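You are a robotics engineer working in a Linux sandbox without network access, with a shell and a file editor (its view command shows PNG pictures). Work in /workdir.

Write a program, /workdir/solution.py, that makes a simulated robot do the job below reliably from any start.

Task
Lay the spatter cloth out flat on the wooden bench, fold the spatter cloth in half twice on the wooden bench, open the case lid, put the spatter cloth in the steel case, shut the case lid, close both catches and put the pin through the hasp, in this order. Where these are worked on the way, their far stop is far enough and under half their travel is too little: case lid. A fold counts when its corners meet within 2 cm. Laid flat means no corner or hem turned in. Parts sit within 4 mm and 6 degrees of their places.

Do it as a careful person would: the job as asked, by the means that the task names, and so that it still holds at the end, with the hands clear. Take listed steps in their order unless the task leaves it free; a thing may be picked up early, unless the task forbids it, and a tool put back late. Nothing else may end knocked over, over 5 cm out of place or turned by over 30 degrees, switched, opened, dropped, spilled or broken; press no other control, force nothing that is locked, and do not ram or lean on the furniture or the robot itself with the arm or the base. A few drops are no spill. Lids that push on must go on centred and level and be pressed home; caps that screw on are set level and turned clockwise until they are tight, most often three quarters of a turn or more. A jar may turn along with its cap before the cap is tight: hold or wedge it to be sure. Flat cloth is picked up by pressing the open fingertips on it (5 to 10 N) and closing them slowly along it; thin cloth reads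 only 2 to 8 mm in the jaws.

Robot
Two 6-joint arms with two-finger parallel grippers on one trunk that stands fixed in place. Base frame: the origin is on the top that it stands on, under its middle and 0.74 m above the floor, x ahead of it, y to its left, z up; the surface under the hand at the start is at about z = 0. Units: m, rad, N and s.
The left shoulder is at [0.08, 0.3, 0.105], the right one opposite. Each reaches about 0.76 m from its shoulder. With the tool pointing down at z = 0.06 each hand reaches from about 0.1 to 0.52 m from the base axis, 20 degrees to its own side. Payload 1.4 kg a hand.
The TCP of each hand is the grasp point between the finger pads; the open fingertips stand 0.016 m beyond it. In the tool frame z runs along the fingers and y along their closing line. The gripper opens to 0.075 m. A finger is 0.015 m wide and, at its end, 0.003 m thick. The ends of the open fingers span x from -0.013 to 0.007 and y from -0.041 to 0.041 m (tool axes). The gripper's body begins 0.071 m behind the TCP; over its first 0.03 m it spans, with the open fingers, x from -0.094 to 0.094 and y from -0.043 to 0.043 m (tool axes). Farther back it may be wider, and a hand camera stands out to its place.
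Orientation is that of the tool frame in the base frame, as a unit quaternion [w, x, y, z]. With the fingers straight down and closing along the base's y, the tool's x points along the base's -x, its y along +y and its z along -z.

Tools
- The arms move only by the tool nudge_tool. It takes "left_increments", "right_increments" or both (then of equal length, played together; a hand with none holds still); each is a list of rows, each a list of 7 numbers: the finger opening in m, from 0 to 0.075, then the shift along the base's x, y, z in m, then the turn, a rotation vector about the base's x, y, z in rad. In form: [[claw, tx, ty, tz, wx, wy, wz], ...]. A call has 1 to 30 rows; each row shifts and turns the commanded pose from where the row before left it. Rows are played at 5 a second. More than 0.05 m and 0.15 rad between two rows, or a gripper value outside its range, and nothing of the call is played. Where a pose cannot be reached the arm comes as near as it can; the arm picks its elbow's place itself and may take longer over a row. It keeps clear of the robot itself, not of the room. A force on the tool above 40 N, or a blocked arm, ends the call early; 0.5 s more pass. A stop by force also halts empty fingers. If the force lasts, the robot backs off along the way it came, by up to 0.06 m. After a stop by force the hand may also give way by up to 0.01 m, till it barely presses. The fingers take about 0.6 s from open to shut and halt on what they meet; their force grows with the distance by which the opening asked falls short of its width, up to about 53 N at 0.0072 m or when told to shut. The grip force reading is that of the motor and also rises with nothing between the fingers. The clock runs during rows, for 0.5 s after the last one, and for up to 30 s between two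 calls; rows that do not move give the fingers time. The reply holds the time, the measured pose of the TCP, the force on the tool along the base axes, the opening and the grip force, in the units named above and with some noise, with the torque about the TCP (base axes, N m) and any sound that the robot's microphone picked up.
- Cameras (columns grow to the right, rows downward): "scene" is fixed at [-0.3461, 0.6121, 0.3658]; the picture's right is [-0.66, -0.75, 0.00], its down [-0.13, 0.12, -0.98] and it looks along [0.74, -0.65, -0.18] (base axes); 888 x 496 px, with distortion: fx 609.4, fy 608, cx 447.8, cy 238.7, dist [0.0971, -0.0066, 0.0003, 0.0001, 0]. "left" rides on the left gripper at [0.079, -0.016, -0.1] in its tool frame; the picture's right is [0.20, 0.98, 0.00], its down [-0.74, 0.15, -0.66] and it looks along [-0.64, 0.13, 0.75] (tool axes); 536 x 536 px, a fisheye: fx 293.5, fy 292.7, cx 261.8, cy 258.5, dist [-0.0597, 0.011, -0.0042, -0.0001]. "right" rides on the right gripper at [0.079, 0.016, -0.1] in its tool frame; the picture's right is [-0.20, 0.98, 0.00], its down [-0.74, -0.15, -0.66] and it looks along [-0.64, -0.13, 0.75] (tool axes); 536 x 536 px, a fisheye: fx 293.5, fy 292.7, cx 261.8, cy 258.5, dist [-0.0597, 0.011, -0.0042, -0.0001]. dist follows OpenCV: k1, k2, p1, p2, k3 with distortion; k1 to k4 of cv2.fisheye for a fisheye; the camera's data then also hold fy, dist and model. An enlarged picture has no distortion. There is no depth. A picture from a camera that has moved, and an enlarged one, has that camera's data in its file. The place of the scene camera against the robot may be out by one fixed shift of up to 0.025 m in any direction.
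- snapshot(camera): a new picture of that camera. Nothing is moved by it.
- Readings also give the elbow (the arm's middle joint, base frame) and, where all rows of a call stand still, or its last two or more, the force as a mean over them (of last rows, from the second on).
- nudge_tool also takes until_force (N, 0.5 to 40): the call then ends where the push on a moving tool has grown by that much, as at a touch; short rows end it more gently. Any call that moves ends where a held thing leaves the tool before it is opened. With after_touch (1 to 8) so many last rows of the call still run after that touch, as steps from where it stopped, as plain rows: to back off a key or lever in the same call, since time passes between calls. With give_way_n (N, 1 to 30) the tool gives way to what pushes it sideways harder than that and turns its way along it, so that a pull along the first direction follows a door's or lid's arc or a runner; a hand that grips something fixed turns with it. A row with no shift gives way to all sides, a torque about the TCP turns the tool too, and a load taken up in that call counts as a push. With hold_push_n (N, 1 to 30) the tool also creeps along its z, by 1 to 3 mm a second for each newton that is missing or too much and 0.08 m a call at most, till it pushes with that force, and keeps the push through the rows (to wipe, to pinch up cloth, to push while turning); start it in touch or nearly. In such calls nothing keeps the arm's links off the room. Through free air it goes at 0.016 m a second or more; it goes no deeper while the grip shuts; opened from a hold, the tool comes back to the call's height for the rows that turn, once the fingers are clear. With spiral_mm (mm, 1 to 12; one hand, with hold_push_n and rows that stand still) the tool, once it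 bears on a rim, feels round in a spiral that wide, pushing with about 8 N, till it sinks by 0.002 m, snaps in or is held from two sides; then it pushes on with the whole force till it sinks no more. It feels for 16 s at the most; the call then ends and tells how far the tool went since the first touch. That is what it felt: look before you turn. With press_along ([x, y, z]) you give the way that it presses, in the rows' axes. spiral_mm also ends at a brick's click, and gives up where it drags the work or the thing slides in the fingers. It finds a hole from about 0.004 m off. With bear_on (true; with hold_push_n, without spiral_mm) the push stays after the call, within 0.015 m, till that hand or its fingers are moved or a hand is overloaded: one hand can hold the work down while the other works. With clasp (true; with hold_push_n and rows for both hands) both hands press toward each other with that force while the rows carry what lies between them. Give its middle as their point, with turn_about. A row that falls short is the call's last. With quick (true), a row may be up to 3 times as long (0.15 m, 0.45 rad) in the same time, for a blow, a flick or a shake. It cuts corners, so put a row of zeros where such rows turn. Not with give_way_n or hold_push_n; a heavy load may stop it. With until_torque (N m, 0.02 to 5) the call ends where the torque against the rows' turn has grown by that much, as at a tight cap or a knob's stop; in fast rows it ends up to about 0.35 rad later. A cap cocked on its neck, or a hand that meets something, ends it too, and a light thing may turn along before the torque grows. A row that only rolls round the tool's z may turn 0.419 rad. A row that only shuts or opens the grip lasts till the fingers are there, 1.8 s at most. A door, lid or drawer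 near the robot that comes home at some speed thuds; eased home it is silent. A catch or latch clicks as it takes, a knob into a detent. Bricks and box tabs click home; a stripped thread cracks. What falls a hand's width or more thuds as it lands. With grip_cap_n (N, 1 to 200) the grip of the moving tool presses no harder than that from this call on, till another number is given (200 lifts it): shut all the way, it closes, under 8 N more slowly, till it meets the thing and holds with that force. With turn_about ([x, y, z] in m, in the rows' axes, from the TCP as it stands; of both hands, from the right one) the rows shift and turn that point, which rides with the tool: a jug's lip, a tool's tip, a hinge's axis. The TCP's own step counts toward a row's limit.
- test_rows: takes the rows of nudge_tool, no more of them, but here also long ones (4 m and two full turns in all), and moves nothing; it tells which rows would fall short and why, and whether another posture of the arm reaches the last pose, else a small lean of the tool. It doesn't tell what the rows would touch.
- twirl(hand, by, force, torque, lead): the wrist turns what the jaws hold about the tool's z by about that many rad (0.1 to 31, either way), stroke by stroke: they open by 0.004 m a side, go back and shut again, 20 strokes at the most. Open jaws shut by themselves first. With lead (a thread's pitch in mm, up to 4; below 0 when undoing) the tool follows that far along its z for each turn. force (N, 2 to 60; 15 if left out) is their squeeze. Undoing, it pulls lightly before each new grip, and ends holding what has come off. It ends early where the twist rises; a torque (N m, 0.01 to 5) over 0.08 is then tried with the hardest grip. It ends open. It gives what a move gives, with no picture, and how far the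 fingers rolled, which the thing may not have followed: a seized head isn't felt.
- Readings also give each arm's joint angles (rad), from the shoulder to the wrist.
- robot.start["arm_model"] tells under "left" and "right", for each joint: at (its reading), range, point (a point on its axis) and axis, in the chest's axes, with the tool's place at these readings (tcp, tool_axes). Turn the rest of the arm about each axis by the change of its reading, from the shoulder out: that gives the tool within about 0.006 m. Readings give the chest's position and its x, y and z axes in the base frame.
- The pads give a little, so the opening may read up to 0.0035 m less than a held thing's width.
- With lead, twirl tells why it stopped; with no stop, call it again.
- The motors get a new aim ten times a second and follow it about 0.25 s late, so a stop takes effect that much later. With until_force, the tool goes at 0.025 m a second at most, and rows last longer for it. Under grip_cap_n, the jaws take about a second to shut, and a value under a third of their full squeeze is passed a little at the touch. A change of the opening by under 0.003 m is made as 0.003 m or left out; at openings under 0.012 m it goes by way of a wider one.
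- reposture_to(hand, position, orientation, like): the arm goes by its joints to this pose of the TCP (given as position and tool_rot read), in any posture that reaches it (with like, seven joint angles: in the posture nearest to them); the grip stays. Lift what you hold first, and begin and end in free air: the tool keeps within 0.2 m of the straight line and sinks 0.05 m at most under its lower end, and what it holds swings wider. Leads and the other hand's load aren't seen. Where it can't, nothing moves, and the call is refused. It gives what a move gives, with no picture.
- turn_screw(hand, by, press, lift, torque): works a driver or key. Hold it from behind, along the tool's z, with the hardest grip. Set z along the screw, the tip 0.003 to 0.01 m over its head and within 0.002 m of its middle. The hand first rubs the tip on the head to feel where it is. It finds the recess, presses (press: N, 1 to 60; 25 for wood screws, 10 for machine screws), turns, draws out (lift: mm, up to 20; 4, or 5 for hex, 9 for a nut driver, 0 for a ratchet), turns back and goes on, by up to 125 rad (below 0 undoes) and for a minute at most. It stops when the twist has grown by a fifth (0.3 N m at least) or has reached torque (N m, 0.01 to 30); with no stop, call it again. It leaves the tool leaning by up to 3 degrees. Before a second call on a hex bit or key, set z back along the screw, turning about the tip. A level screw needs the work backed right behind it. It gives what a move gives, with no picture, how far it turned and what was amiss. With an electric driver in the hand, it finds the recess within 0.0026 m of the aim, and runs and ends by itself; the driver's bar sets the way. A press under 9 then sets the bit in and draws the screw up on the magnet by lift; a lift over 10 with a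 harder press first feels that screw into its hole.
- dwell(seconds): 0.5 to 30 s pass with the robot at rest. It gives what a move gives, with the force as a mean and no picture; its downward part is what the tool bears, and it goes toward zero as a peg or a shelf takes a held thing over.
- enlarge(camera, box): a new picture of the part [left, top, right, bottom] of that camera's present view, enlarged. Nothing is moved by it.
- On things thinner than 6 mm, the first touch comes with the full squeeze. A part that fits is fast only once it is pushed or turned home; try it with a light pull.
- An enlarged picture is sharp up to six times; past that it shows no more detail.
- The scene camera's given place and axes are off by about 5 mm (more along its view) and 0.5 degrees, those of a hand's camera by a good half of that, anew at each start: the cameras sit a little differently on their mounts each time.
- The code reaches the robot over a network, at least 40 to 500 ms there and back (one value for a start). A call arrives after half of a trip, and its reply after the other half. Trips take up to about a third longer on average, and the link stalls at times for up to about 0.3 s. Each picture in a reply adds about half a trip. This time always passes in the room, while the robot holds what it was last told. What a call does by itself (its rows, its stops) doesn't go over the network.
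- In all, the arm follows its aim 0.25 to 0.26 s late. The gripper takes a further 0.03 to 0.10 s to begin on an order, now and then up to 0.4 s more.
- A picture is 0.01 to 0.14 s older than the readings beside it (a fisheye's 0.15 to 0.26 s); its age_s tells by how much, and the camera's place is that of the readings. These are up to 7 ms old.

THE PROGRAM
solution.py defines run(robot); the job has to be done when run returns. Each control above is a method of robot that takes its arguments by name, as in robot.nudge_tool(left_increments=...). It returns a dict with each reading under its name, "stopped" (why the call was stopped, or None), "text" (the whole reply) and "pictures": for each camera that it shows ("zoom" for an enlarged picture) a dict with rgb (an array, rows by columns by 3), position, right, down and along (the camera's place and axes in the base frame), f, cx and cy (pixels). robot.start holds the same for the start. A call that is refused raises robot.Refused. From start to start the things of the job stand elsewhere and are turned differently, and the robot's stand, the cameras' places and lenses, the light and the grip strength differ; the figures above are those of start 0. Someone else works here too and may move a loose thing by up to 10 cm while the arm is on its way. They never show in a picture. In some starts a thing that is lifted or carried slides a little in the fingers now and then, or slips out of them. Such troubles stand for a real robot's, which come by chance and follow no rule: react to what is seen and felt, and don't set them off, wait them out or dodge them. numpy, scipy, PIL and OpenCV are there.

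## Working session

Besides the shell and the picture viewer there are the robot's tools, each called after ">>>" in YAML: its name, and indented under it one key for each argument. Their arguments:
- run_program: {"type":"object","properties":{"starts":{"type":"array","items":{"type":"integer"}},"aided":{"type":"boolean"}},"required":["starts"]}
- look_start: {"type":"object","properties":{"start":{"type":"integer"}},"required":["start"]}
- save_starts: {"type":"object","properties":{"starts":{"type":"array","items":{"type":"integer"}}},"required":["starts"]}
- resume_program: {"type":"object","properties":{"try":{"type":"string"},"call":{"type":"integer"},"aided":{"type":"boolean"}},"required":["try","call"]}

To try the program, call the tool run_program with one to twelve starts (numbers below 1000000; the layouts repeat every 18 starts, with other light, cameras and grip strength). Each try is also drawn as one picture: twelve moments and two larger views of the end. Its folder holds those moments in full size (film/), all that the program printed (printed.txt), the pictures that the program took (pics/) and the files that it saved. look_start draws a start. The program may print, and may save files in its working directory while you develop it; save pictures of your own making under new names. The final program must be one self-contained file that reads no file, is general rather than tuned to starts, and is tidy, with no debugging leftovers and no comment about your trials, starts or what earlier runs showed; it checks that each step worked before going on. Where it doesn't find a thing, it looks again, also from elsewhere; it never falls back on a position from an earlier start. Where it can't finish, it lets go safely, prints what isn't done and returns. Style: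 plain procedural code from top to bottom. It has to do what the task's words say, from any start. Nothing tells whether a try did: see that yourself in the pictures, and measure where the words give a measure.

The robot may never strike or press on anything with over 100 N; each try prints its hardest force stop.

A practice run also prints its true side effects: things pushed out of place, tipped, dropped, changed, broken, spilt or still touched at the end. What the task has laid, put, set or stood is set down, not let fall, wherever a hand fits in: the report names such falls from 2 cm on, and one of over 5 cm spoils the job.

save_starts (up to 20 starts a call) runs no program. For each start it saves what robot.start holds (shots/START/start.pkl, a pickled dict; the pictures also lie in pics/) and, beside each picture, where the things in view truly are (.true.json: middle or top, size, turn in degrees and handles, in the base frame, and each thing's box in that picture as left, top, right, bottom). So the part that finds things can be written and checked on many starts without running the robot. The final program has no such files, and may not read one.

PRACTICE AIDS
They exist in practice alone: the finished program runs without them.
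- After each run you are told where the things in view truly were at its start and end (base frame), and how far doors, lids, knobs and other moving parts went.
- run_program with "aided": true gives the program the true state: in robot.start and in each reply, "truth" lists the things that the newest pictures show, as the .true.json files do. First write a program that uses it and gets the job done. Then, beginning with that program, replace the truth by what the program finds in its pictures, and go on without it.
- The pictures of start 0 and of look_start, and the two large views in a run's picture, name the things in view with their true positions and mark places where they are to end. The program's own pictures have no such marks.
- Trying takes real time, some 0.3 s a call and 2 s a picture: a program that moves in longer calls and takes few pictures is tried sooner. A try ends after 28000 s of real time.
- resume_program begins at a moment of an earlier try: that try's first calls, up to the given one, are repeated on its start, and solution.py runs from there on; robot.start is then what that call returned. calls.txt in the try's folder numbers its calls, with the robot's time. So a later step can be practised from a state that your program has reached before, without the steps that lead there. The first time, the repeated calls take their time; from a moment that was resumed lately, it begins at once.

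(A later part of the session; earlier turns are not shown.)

View /workdir/dev/a.png

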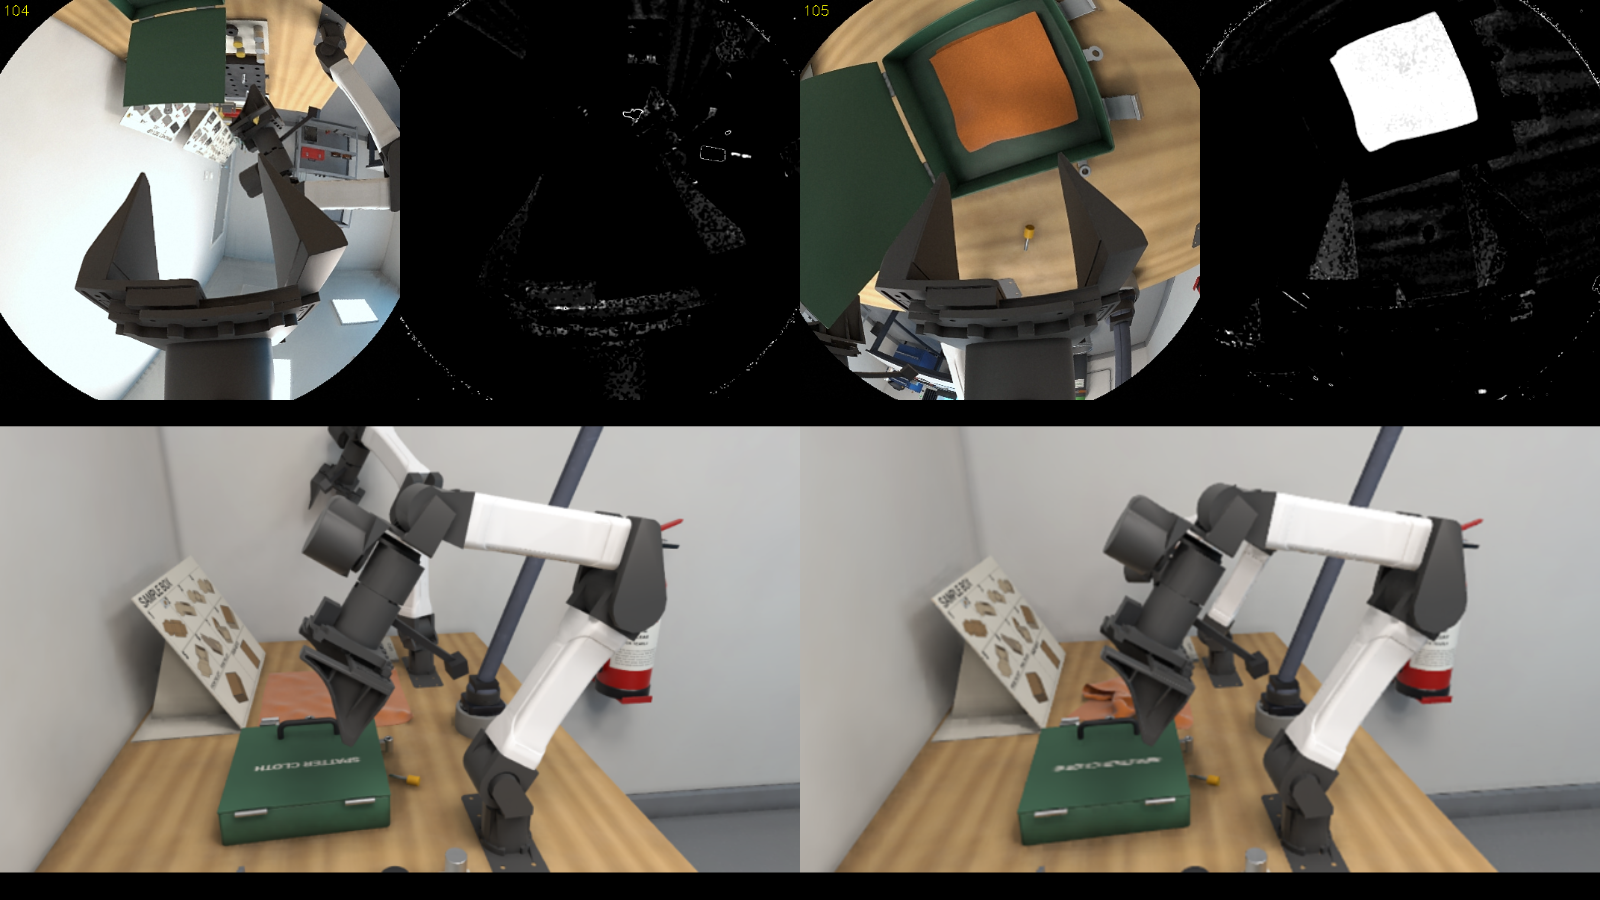

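```bash
cd /workdir; grep -B7 -m1 "lies_in_case/look_over \[" runs/047_start202/log.txt | cut -c1-420; echo; grep -B8 -m1 "FAILED" <(awk '/STATE stowed/{p=1} p' runs/047_start198/log.txt) | cut -c1-420; echo; grep -B5 -m1 "FAILED" runs/047_start211/log.txt | cut -c1-420; echo; sed -n 221,229p runs/047_start214/calls.txt; grep -h -o -E "(fell short|falls short|short of|could not|cannot|kept)[^;]{0,100}" runs/047_*/log.txt | sed 's/[0-9.-]\+/N/g' | sort | uniq -c | sort -rn | head; ls runs/047_start214; sed -n 1,171p src/a_geom.py | grep -n -A32 "def readings_for"
```

```text
[427 t=718 w=1403]   view 103 right stow/lay_in_case/drape [[0.082,0.064,0.008],[0.079,0.063,0.014],[0.089,0.053,0.005],[0.083,0.056,0.006]] 0.25 0.038
[427 t=718 w=1403] STATE draped 0.25 0.038 [[0.082,0.064,0.008],[0.079,0.063,0.014],[0.089,0.053,0.005],[0.083,0.056,0.006]] pairs mm [7.0,7.0,8.0,17.0,13.0,11.0]
[427 t=718 w=1403] lean [0.1241,0.0559,-0.9907]
[428 t=720 w=1411]     stow/lay_in_case/slip_off/fingers r 4 tip [0.0009,-0.0702,0.0222] F [-1.0,-0.4,0.7] M [0.03,0.04,-0.01] w 0.0223 0 
[428 t=720 w=1411] carry right room 0.1427 clear 0.01194 jump 0.09244 z [0.04,0.35,-0.94] y [0.0,0.94,0.35]
[429 t=722 w=1417]     lay_in_case/slip_off/carry r 8 tip [0.0001,-0.0844,0.0904] F [-0.9,-0.8,-1.4] M [-0.03,-0.02,-0.01] w 0.0223 0.1 
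[430 t=726 w=1421]     lies_in_case/look_over/travel r 26 tip [-0.151,-0.0712,0.398] F [-0.2,-1.1,-0.4] M [0.03,0.0,0.02] w 0.075 0 
[431 t=726 w=1423]   view 104 right stow/lies_in_case/look_over [[0.082,0.064,0.008],[0.079,0.063,0.014],[0.089,0.053,0.005],[0.083,0.056,0.006]] 0.27 0.027

[469 t=771 w=1529]     pin_the_hasp/insert_pin/take_pin/settle r 1 tip [-0.2119,-0.2229,0.0221] F [-2.0,-1.4,0.6] M [0.0,0.0,0.0] w 0.0307 0.1 
[470 t=772 w=1530]     pin_the_hasp/insert_pin/take_pin/shift r 3 tip [-0.2092,-0.2216,0.0088] F [-0.3,-0.9,-0.3] M [0.0,0.01,-0.03] w 0.0307 0 
[471 t=773 w=1531]     pin_the_hasp/insert_pin/take_pin/settle r 1 tip [-0.21,-0.2224,0.007] F [3.6,-1.1,4.4] M [-0.07,0.0,0.04] w 0.0307 0.1 
[472 t=776 w=1534]     pin_the_hasp/insert_pin/take_pin/fingers r 7 tip [-0.2116,-0.2228,0.0068] F [1.1,-0.8,1.4] M [-0.01,-0.01,-0.03] w 0.0137 53.2 
[473 t=776 w=1535]   view 134 right pin_the_hasp/insert_pin/take_pin [[0.078,0.057,0.018],[0.072,0.063,0.026],[0.06,0.04,0.006],[0.055,0.046,0.006]] 0.25 0.033
[474 t=777 w=1537]     pin_the_hasp/insert_pin/take_pin/shift r 4 tip [-0.2146,-0.2241,0.0508] F [-0.6,-0.1,-1.1] M [0.04,-0.03,0.0] w 0.0137 52.9 
[474 t=777 w=1537] insert 5.991e-06 [0.6533,0.5482,-0.5222] [-0.4,-0.3357,-0.8528]
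[475 t=779 w=1541]     insert_pin/stand_pin/travel r 16 tip [-0.1313,-0.165,0.1201] F [0.2,-0.2,-0.3] M [0.01,0.03,-0.05] w 0 39.3 stopped in row 7 (right hand): the held thing left the tool; the commanded pose is now the measured one stopped in row 7 (right hand): the held thing left the tool; the commanded pose is now the measured one
[475 t=779 w=1541] FAILED n insert_pin

[152 t=275 w=476] STATE near 0.47 0.057 [[-0.161,-0.184,0.003],[0.04,-0.246,0.001],[-0.145,-0.381,0.002],[-0.178,-0.469,0.001]] pairs mm [210.0,94.0,286.0,229.0,198.0,312.0]
[152 t=275 w=476] flat? 0.466 [0.2071,0.2856,0.0998,0.2612] [0.3088,0.3083]
[152 t=275 w=477] ends 0.2888 c0:1 4.5 1 c3:5 2 0.01379
[152 t=275 w=477] drag left -0.1143 [-0.1452,-0.1998,0.0] [-0.1802,-0.199,0.0] right -0.07252 [-0.1638,-0.4599,-0.0] [-0.1797,-0.461,0.0]
[153 t=282 w=483]     set_on/hover/travel r 23 tip [-0.1794,-0.4656,0.0895] F [0.3,-0.7,0.3] M [0.01,-0.01,-0.02] w 0 36 
[153 t=282 w=483] FAILED File "solution.py", line 1150, in drag

221 375.1 s nudge_tool
222 376.1 s nudge_tool
223 377.0 s nudge_tool
224 379.0 s nudge_tool
225 380.2 s nudge_tool
226 384.4 s nudge_tool
227 387.8 s nudge_tool
228 388.9 s nudge_tool
229 389.9 s nudge_tool
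      1 kept from its place")
      1 kept from its place
calls.txt
film
film.png
log.pkl
log.txt
pics
printed.txt
solution.py
114:def readings_for(hand, p, R):
115-    """The joint readings at which the TCP truly has this pose."""
116-    errors = S.errors[hand]
117-    tilt = spin([*errors[15:], 0])
118-    return inverse(hand, (p - arm_base(hand) - errors[6:9]) @ tilt + arm_base(hand), tilt.T @ R) - errors[:6]
119-
120-
121-def true_camera(hand, q, errors):
122-    p, R = true_tool(hand, q, errors)
123-    s = SIDE[hand]
124-    along, right = unit([-0.643, 0.133 * s, 0.754]), unit([0.203 * s, 0.979, 0])
125-    down = unit(np.cross(along, right))
126-    mount = np.column_stack([np.cross(down, along), down, along])
127-    return p + R @ ([0.079, -0.0163 * s, -0.1002] + errors[9:12]), R @ spin(errors[12:15]) @ mount
128-
129-
130-# ---------------------------------------------------------------- the cameras
131-
132-def to_pixels(view, X):
133-    """Pixels of points given in the camera's own axes."""
134-    r = np.hypot(X[..., 0], X[..., 1]) + 1e-12
135-    if view.get("model") == "fisheye":
136-        t = np.minimum(np.arctan2(r, X[..., 2]), 1.5)
137-        scale = t * np.polyval([*view["dist"][3::-1], 1], t * t) / r
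138-    else:
139-        scale = 1 / np.maximum(X[..., 2], 1e-6)
140-    return X[..., :2] * scale[..., None] * [view["f"], view.get("fy", view["f"])] + [view["cx"], view["cy"]]
141-
142-
143-def to_rays(view, pixels):
144-    """Directions of pixels in the camera's own axes."""
145-    xy = (np.asarray(pixels, float) - [view["cx"], view["cy"]]) / [view["f"], view.get("fy", view["f"])]
146-    t = r = size(xy)[..., None]
```

```bash
cd /workdir/src; wc -l *.py; cat c_move.py
```

```text
   171 a_geom.py
   119 b_calib.py
   369 c_move.py
   182 d_hold.py
    85 dev.py
   234 e_see.py
   336 f_flat.py
   338 g_fold.py
   123 h_case.py
   311 i_pin.py
    92 x17.py
    37 x18.py
    37 x19.py
    30 x20.py
    38 x21.py
    85 x22.py
    33 x23.py
    32 x24.py
    15 x25.py
    25 z_main.py
  2692 total


# ---------------------------------------------------------------- keeping clear

# The case's frame has x along the hinge and y from the catches to the hinge. The bench's frame is the case's as it
# is first found. In it, these bound the free bench:
LEAFLET_X, TRAY_X, TRAY_Y, FIXTURE_Y = 0.12, -0.025, -0.507, 0.2
PILE = 0.09  # what lies loose on the bench is no higher


def from_frame(frame, x, y, z):
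    return np.stack(np.broadcast_arrays(x, y, z), -1) @ turn(2, frame[2]).T + [frame[0], frame[1], 0]


def to_frame(frame, points):
    return (np.asarray(points, float) - [frame[0], frame[1], 0]) @ turn(2, frame[2])


def at_case(x, y, z=0.0):
    return from_frame(S.case, x, y, z)


def at_bench(x, y, z=0.0):
    return from_frame(S.bench, x, y, z)


def in_bench(points):
    return to_frame(S.bench, points)


def body(hand, q, grip, errors=None):
    """Centres and radii of spheres that cover the arm. The fingers come first and the upper arm last."""
    errors = S.errors[hand] if errors is None else errors
    half = grip / 2
    finger = ((0.002, 0.002, 0.012, 0.004), (-0.002, 0.003, 0, 0.008), (-0.008, 0.004, -0.015, 0.012),
              (-0.012, 0.007, -0.035, 0.016), (-0.006, 0.012, -0.058, 0.015), (-0.04, 0.008, -0.052, 0.02),
              (-0.08, 0.012, -0.06, 0.014))
    gripper = [[x, side * (half + y), z, r] for x, y, z, r in finger for side in (1, -1)]
    gripper += [[x, y, -0.083, 0.017] for x in (-0.078, -0.044, -0.012) for y in (-0.03, 0.03)]
    gripper += [[-0.07, 0, -0.105, 0.03], [-0.044, 0, -0.115, 0.034], [-0.044, 0, -0.15, 0.034],
                [0.03, -0.008 * SIDE[hand], -0.11, 0.01], [0.085, -0.016 * SIDE[hand], -0.104, 0.02]]
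    parts = ([[0, 0, z, 0.038] for z in (0, 0.07, 0.14, 0.2)],
             [[0, 0, 0, 0.05]] + [[-0.06, 0, z, 0.035] for z in (0.05, 0.11, 0.17)],
             [[-0.07, 0, 0, 0.044], [-0.03, 0, -0.04, 0.035], [0, 0, -0.074, 0.045]], gripper)
    centres = [origin[..., None, :] + np.array(part)[:, :3] @ np.swapaxes(R, -1, -2)
               for (origin, R), part in zip(links(hand, q + errors[:6]), parts)]
    radii = np.concatenate([np.array(part)[:, 3] for part in parts[::-1]])
    return np.concatenate(centres[::-1], -2) + errors[6:9], radii


def box_distance(points, low, high):
    gap = np.maximum(np.array(low) - points, points - np.array(high))
    return size(np.maximum(gap, 0)) + np.minimum(gap.max(-1), 0)


def own_clearance(hand, q, grip, other):
    """How far the arm keeps from the robot itself, beyond the room that the robot insists on."""
    centres, radii = body(hand, q, grip, np.zeros(9))
    own = size(centres[..., :-4, None, :] - centres[..., None, -4:-1, :]).min(-1) - radii[-1] - 0.012
    own[..., -4:] = 1
    centres, radii = centres[..., :-4, :], radii[:-4]
    gaps = [own, size(centres[..., :2]) - np.where(centres[..., 2] < 0.12, 0.062, 0.04)]
    gaps += [box_distance(centres, [0.025, y - 0.1, -1], [0.095, y + 0.1, 0.07]) - 0.017 for y in (-0.3, 0.3)]
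    if other is not False:
        other = joints(OTHER[hand]) if other is True else other
        theirs, their_radii = body(OTHER[hand], other, S.grip[OTHER[hand]], np.zeros(9))
        squares = (centres ** 2).sum(-1)[..., None] + (theirs ** 2).sum(-1)[..., None, :]
        apart = np.sqrt(abs(squares - 2 * centres @ np.swapaxes(theirs, -1, -2)))
        gaps.append((apart - their_radii).min(-1) - 0.015)
    return (np.min(gaps, 0) - radii).min(-1)


def case_boxes():
    """The ring, the catches, and the shut case with its handle or the walls and lid of the open one."""
    boxes = [([-0.14, -0.087], [-0.106, -0.063, 0.056]), ([-0.088, -0.14], [0.088, -0.106, 0.06])]
    boxes += [([x - 0.018, -0.168], [x + 0.018, -0.106, 0.042]) for x in (-0.07, 0.07)]
    if not S.lid_open:
        return boxes + [([-0.112, -0.115], [0.112, 0.12, 0.056]), ([-0.052, -0.072], [0.052, -0.058, 0.088])]
    boxes += [([x - 0.003, -0.115], [x + 0.003, 0.115, 0.05]) for x in (-0.109, 0.109)]
    boxes += [([-0.112, y], [0.112, 0.19, z]) for y, z in ((0.106, 0.09), (0.115, 0.16), (0.13, 0.29))]
    return boxes + [([-0.112, -0.115], [0.112, -0.106, 0.05])]


def clearance(hand, q, grip=OPEN, floor=0.0, case=True, other=True):
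    """The arm's least distance from the room. The bench counts as `floor` high, and not for the fingers at 0."""
    centres, radii = body(hand, q, grip)
    local, radii = in_bench(centres[..., :-4, :]), radii[:-4]
    bench = local[..., 2] - floor
    if floor == 0:
        bench[..., :8] = 1
    boxes = [([-1, -2], [TRAY_X, TRAY_Y, 0.012]), ([-1, -2], [TRAY_X, TRAY_Y - 0.02, 0.045]), ([-1, FIXTURE_Y], [1, 2, 0.075])]
    gaps = [bench, 0.866 * (LEAFLET_X - local[..., 0]) + 0.5 * local[..., 2]]
    gaps += [box_distance(local, [*low, -1], high) for low, high in boxes]
    if case:
        local = to_frame(S.case, centres[..., :-4, :])
        gaps += [box_distance(local, [*low, -1], high) for low, high in case_boxes()]
    return np.nan_to_num(np.minimum((np.min(gaps, 0) - radii).min(-1), own_clearance(hand, q, grip, other)), nan=-1.0)


# ---------------------------------------------------------------- moving

def joints(hand):
    return read_joints(S.reply, hand)


def tip_pose(hand):
    p, R = true_tool(hand, joints(hand), S.errors[hand])
    return p + R @ TIP, R


def joints_at(hand, tip, R):
    return readings_for(hand, tip - R @ TIP, R)


def width(hand):
    return S.reply[hand + "_grip_width"]


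def angle_between(A, B):
    return np.arccos(np.clip(((A * B).sum((-1, -2)) - 1) / 2, -1, 1))


def hand_axes(yaw, lean=0.0):
    """Fingers down and closing across the heading `yaw`, their tips leaning forward along it."""
    return turn(2, yaw) @ turn(1, -np.asarray(lean)) @ DOWN


def play(rows, **options):
    """Send rows to the hands. Returns why they were stopped, if they were."""
    for first in range(0, max(map(len, rows.values())), 30):
        part = {hand: np.array(r[first:first + 30], float) for hand, r in rows.items()}
        S.reply = S.robot.nudge_tool(**{hand + "_increments": r.tolist() for hand, r in part.items()}, **options)
        S.grip.update({hand: r[-1, 0] for hand, r in part.items()})
        if S.reply["stopped"]:
            return S.reply["stopped"]
    return None


def follow(paths, step=0.035, grip=None, **options):
    """Run the hands together along finely spaced paths of joint readings, at most `step` a row."""
    poses = {hand: forward(hand, path) for hand, path in paths.items()}
    if any(np.isnan(p).any() for p, _ in poses.values()):
        raise Failed("a place is out of reach")
    effort = np.max([np.maximum(size(np.diff(p, axis=0)) / step, angle_between(R[1:], R[:-1]) / 0.135)
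                     for p, R in poses.values()], 0)
    effort = np.r_[0, np.cumsum(effort + 1e-6)]
    marks = np.linspace(0, effort[-1], int(effort[-1]) + 2)
    rows = {}
    for hand, path in paths.items():
        p, R = forward(hand, np.stack([np.interp(marks, effort, joint) for joint in np.transpose(path)], -1))
        turns = Rotation.from_matrix(R[1:] @ R[:-1].transpose(0, 2, 1)).as_rotvec()
        rows[hand] = np.c_[np.full(len(turns), S.grip[hand] if grip is None else grip), np.diff(p, axis=0), turns]
    return play(rows, **options)


def through(waypoints, pieces=12):
    """A finely spaced path through joint waypoints."""
    return np.concatenate([np.linspace(a, b, pieces, axis=-2) for a, b in zip(waypoints, waypoints[1:])], -2)


def line(hand, tip, R=None):
    """The joint path on which the fingertips go straight to a place."""
    start, R0 = tip_pose(hand)
    share = np.linspace(0, 1, 25)[:, None]
    turning = np.zeros(3) if R is None else Rotation.from_matrix(R @ R0.T).as_rotvec()
    return joints_at(hand, start + share * (tip - start), spin(share * turning) @ R0)


def go(hand, tip, R=None, **options):
    return follow({hand: line(hand, tip, R)}, **options)


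def shift(hands, by, step=0.03, **options):
    """Move the hands by a vector without turning them."""
    count = int(size(np.array(by, float)) / step) + 1
    return play({hand: [[S.grip[hand], *np.divide(by, count), 0, 0, 0]] * count for hand in hands}, **options)


def settle(aims, within=0.0012):
    """Take out what the soft joints leave between the fingertips and their aims."""
    for gain in (1, 0.8, 0.6, 0.5):
        misses = {hand: aim - tip_pose(hand)[0] for hand, aim in aims.items()}
        rows = {hand: [[S.grip[hand], *miss * min(gain, 0.03 / size(miss)), 0, 0, 0]]
                for hand, miss in misses.items() if size(miss) > within}
        if not rows or play(rows):
            return


def fingers(hands, openings, **options):
    return play({hand: [[opening, 0, 0, 0, 0, 0, 0] for opening in openings] for hand in hands}, **options)


def travel(hand, goal, grip=None, floor=PILE):
    """Take the arm through free air to the joint readings `goal`, round what is in the way."""
    start = joints(hand)
    spread = np.linspace(0, 0.7, 240)[:, None] * [1, 1, 1, 1, 0.5, 0.3]
    vias = np.clip((start + goal) / 2 + spread * S.random.normal(size=spread.shape), JOINT_LOW + 0.06, JOINT_HIGH - 0.06)
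    paths = through([start + 0 * vias, vias, goal + 0 * vias], 9)
    tight = np.maximum(0.03 - clearance(hand, paths, floor=floor), 0) + 0.3 * np.maximum(0.05 - joint_room(paths), 0)
    via = vias[np.argmin(size(vias - start) + size(vias - goal) + 1000 * (tight ** 2).sum(1) + 10 * tight.sum(1))]
    if follow({hand: through([start, via, goal], 20)}, step=0.045, grip=grip):
        raise Failed(f"the {hand} arm met something on its way")
    return size(forward(hand, joints(hand))[0] - forward(hand, goal)[0]) < 0.03


def park(hand):
    """Fold the arm back over its own base, turned aside as far as it must be to keep off the open lid."""
    q = np.array([[post * SIDE[hand], -0.5, 1.95, 1.2, 0, 0] for post in (0.1, 0.4, 0.7, 1.0, 1.3)])
    travel(hand, q[np.argmax(np.minimum(clearance(hand, q, other=False), 0.03))], grip=OPEN)


# ---------------------------------------------------------------- looking

def arms_in_sight(hand, q):
    """The spheres that can hide something from this hand's camera: its own arm above the wrist, and the other arm."""
    (own, own_radii), (theirs, their_radii) = body(hand, q, OPEN), body(OTHER[hand], joints(OTHER[hand]), OPEN)
    fixed = np.r_[theirs, [arm_base(h) - 0.05 * UP for h in SIDE]]
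    fixed = np.broadcast_to(fixed, own.shape[:-2] + fixed.shape)
    return np.concatenate([own[..., -8:, :], fixed], -2), np.r_[own_radii[-8:], their_radii, 0.05, 0.05] + 0.008


def white_balance(picture):
    """The colour gains that make the gripper's body, at the foot of its camera's picture, a neutral grey."""
    grey = picture["rgb"][455:530, 225:305].mean((0, 1))
    return grey[1] / grey


def look(hand, box=None):
    """A picture from a hand's camera, in true colours and with the camera's true place."""
    if box is None:
        view = S.robot.snapshot(camera=hand)["pictures"][hand]
    else:
        view = S.robot.enlarge(camera=hand, box=[int(b) for b in box])["pictures"]["zoom"]
    view = dict(view, hand=hand, q=joints(hand), grip=width(hand), arms=arms_in_sight(hand, joints(hand)))
    view["eye"], view["axes"] = true_camera(hand, view["q"], S.errors[hand])
    view["rgb"] = np.clip(view["rgb"] * S.balance[hand] + 0.5, 0, 255).astype(np.uint8)
    keep_view(view)  # dev
    return view


def viewpoints(hand, target, near, far, count=6000, slants=(0, 1)):
    """Reachable joint readings from which the camera sees the target above the fingers."""
    slant, bearing, roll, distance = S.random.uniform([slants[0], 0, 0, near], [slants[1], 7, 7, far], (count, 4)).T
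    camera = turn(2, bearing) @ turn(1, np.pi - slant) @ turn(2, roll)
    eye = target - camera[..., 2] * distance[:, None]
    eye0, axes0 = true_camera(hand, joints(hand), S.errors[hand])
    p0, R0 = true_tool(hand, joints(hand), S.errors[hand])
    R = camera @ turn(0, -0.48) @ axes0.T @ R0
    q = readings_for(hand, eye + R @ (R0.T @ (p0 - eye0)), R)
    good = joint_room(q) > 0.1
    good[good] = clearance(hand, q[good], floor=PILE) > 0.025
    if good.any():
        return q[good]
    if target[0] > 0.3:
        raise Failed("there is no view of a place")
    return viewpoints(hand, target + [0.05, 0, 0], near, far, count, slants)


def behind_arms(eye, directions, centres, radii):
    centres = centres - eye[..., None, :]
    grazing = np.sqrt(np.maximum((centres ** 2).sum(-1) - radii ** 2, 0))
    return (directions @ np.swapaxes(centres, -1, -2) > grazing[..., None, :]).any(-1)


def shows(hand, q, spots):
    """Which spots the camera has in clear sight at joint readings q, and the way from it to each."""
    eye, axes = true_camera(hand, q, S.errors[hand])
    lens = S.robot.start["pictures"][hand]
    ways = spots - eye[..., None, :]
    u, v = np.moveaxis(to_pixels(lens, ways @ axes) - [lens["cx"], lens["cy"]], -1, 0)
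    clear = (np.hypot(u, v) < 245) & (v < 0.6 * np.maximum(0, abs(u) - 100) - 55)
    return clear & ~behind_arms(eye, unit(ways), *arms_in_sight(hand, q)), ways


def look_over(hand, spots, views=(), distance=0.35, from_side=False):
    """Take the picture that adds most to what the views so far show of these spots."""
    spots = np.reshape(spots, (-1, 3))
    q = viewpoints(hand, spots.mean(0), 0.6 * distance, 1.5 * distance, 8000, (1.2, 1.7) if from_side else (0, 1))
    clear, ways = shows(hand, q, spots)
    worth = clear * abs(from_side - unit(ways)[..., 2] ** 2) * np.minimum(distance / size(ways), 1)
    for view in views:
        seen, old_ways = shows(view["hand"], view["q"], spots)
        worth *= np.where(seen, 0.4 * np.minimum(size(unit(ways) - unit(old_ways)) / 0.45, 1), 1)
    travel(hand, q[np.argmax(worth.sum(1) / (1 + 0.04 * size(q - joints(hand))))], grip=OPEN)
    return look(hand)


def square(middle, side, count=5):
    """A level grid of spots about a point."""
    steps = np.linspace(-side / 2, side / 2, count)
    return middle + np.array([[x, y, 0] for x in steps for y in steps])


def rough_case(view):
    """The place (x, y, yaw) of the shut case, if this view shows most of it."""
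    mask = case_mask(view)
    if mask is None:
        return None
    points = on_plane(view, outline(mask), CASE_TOP)[:, :2]
    middle, sides, angle = cv2.minAreaRect(points.astype(np.float32) * 1000)
    if min(sides) < 150 or max(sides) > 330:
        return None
    yaws = np.radians(angle) + np.arange(4) * np.pi / 2
    lid = np.stack(np.meshgrid(np.linspace(-0.05, 0.05, 20), np.linspace(-0.09, -0.04, 20), [0.075]), -1)[:, :, 0]
    dark = view["rgb"][..., 1] < 0.6 * np.median(view["rgb"][mask][:, 1])
    handle = [sample(view, dark, lid @ turn(2, yaw).T + np.r_[middle, 0] / 1000).mean() + np.cos(yaw) for yaw in yaws]
    return np.r_[np.array(middle) / 1000, (yaws[np.argmax(handle)] + np.pi) % (2 * np.pi) - np.pi]


def find_case():
    """Find the case, and from views all round it what the readings of each arm are out by."""
    rest = {hand: joints(hand) for hand in SIDE}
    for hand in SIDE:
        shift([hand], [-0.08, 0, 0.02])
        park(hand)
    for hand, y in (("left", 0.1), ("right", -0.1), ("left", 0.3), ("right", -0.3)):
        case = rough_case(look_over(hand, square([0.35, y, 0], 0.3)))
        if case is not None:
            break
        park(hand)
    else:
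        raise Failed("the case was not found")
    S.case, S.bench, views = case, case, []
    for _ in range(2):
        for hand in ("left", "right"):
            park(OTHER[hand])
            q = viewpoints(hand, at_case(0, 0, CASE_TOP), 0.2, 0.45, 12000)
            chosen = [q[0]]
            while len(chosen) < 10:
                chosen.append(q[np.argmax(size((q[:, None] - chosen) * [2, 1.5, 1.5, 1.5, 1, 0.7]).min(1))])
            while chosen:
                travel(hand, chosen.pop(np.argmin(size(chosen - joints(hand)))))
                views.append(look(hand))
        S.case, S.errors, left_over = fit_errors(views, S.case, rest)
        note("case", S.case, "left over", np.percentile(left_over, [50, 80, 100]) * 293, len(left_over))  # dev
        if np.percentile(left_over, 80) < 0.008:
            S.bench = S.case
            return
    raise Failed("the views of the case do not agree")


def locate_case(hand):
    """Look where the case now stands. True if its outline is that of the shut case."""
    park(OTHER[hand])
    views, rim = [], at_case(*np.meshgrid(*[np.linspace(-CASE_HALF, CASE_HALF, 3)] * 2), CASE_TOP / 2)
    for count in range(1, 5):
        views.append(look_over(hand, rim, views, 0.3))
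        lines = [(view["eye"], case_outline(view) @ view["axes"].T) for view in views]
        if count == 1 or sum(len(line) for _, line in lines) < 120:
            continue
        case = S.case
        for scale in (0.04, 0.01, 0.003):
            fit = least_squares(outline_misses, case, x_scale=[0.02, 0.02, 0.05], loss="cauchy", f_scale=scale, args=(lines,))
            case = fit.x
        note("locate", case - S.case, np.percentile(abs(fit.fun), [50, 70, 90]), len(fit.fun), D.truth["steel case"]["centre"], D.truth["steel case"]["yaw"])  # dev
        if np.percentile(abs(fit.fun), 70) < 0.008:
            S.case = case
            return True
    return False


def begin(robot):
    S.robot, S.reply = robot, robot.start
    S.grip = {hand: OPEN for hand in SIDE}
    S.errors = {hand: 0 * ERROR_SPREAD for hand in SIDE}
    S.balance = {hand: white_balance(robot.start["pictures"][hand]) for hand in SIDE}
    S.random = np.random.default_rng(0)
    S.case = S.bench = np.array([0.36, 0.1, 0.0])
    S.lid_open, S.held, S.touched, S.pin = False, {}, {}, None
```

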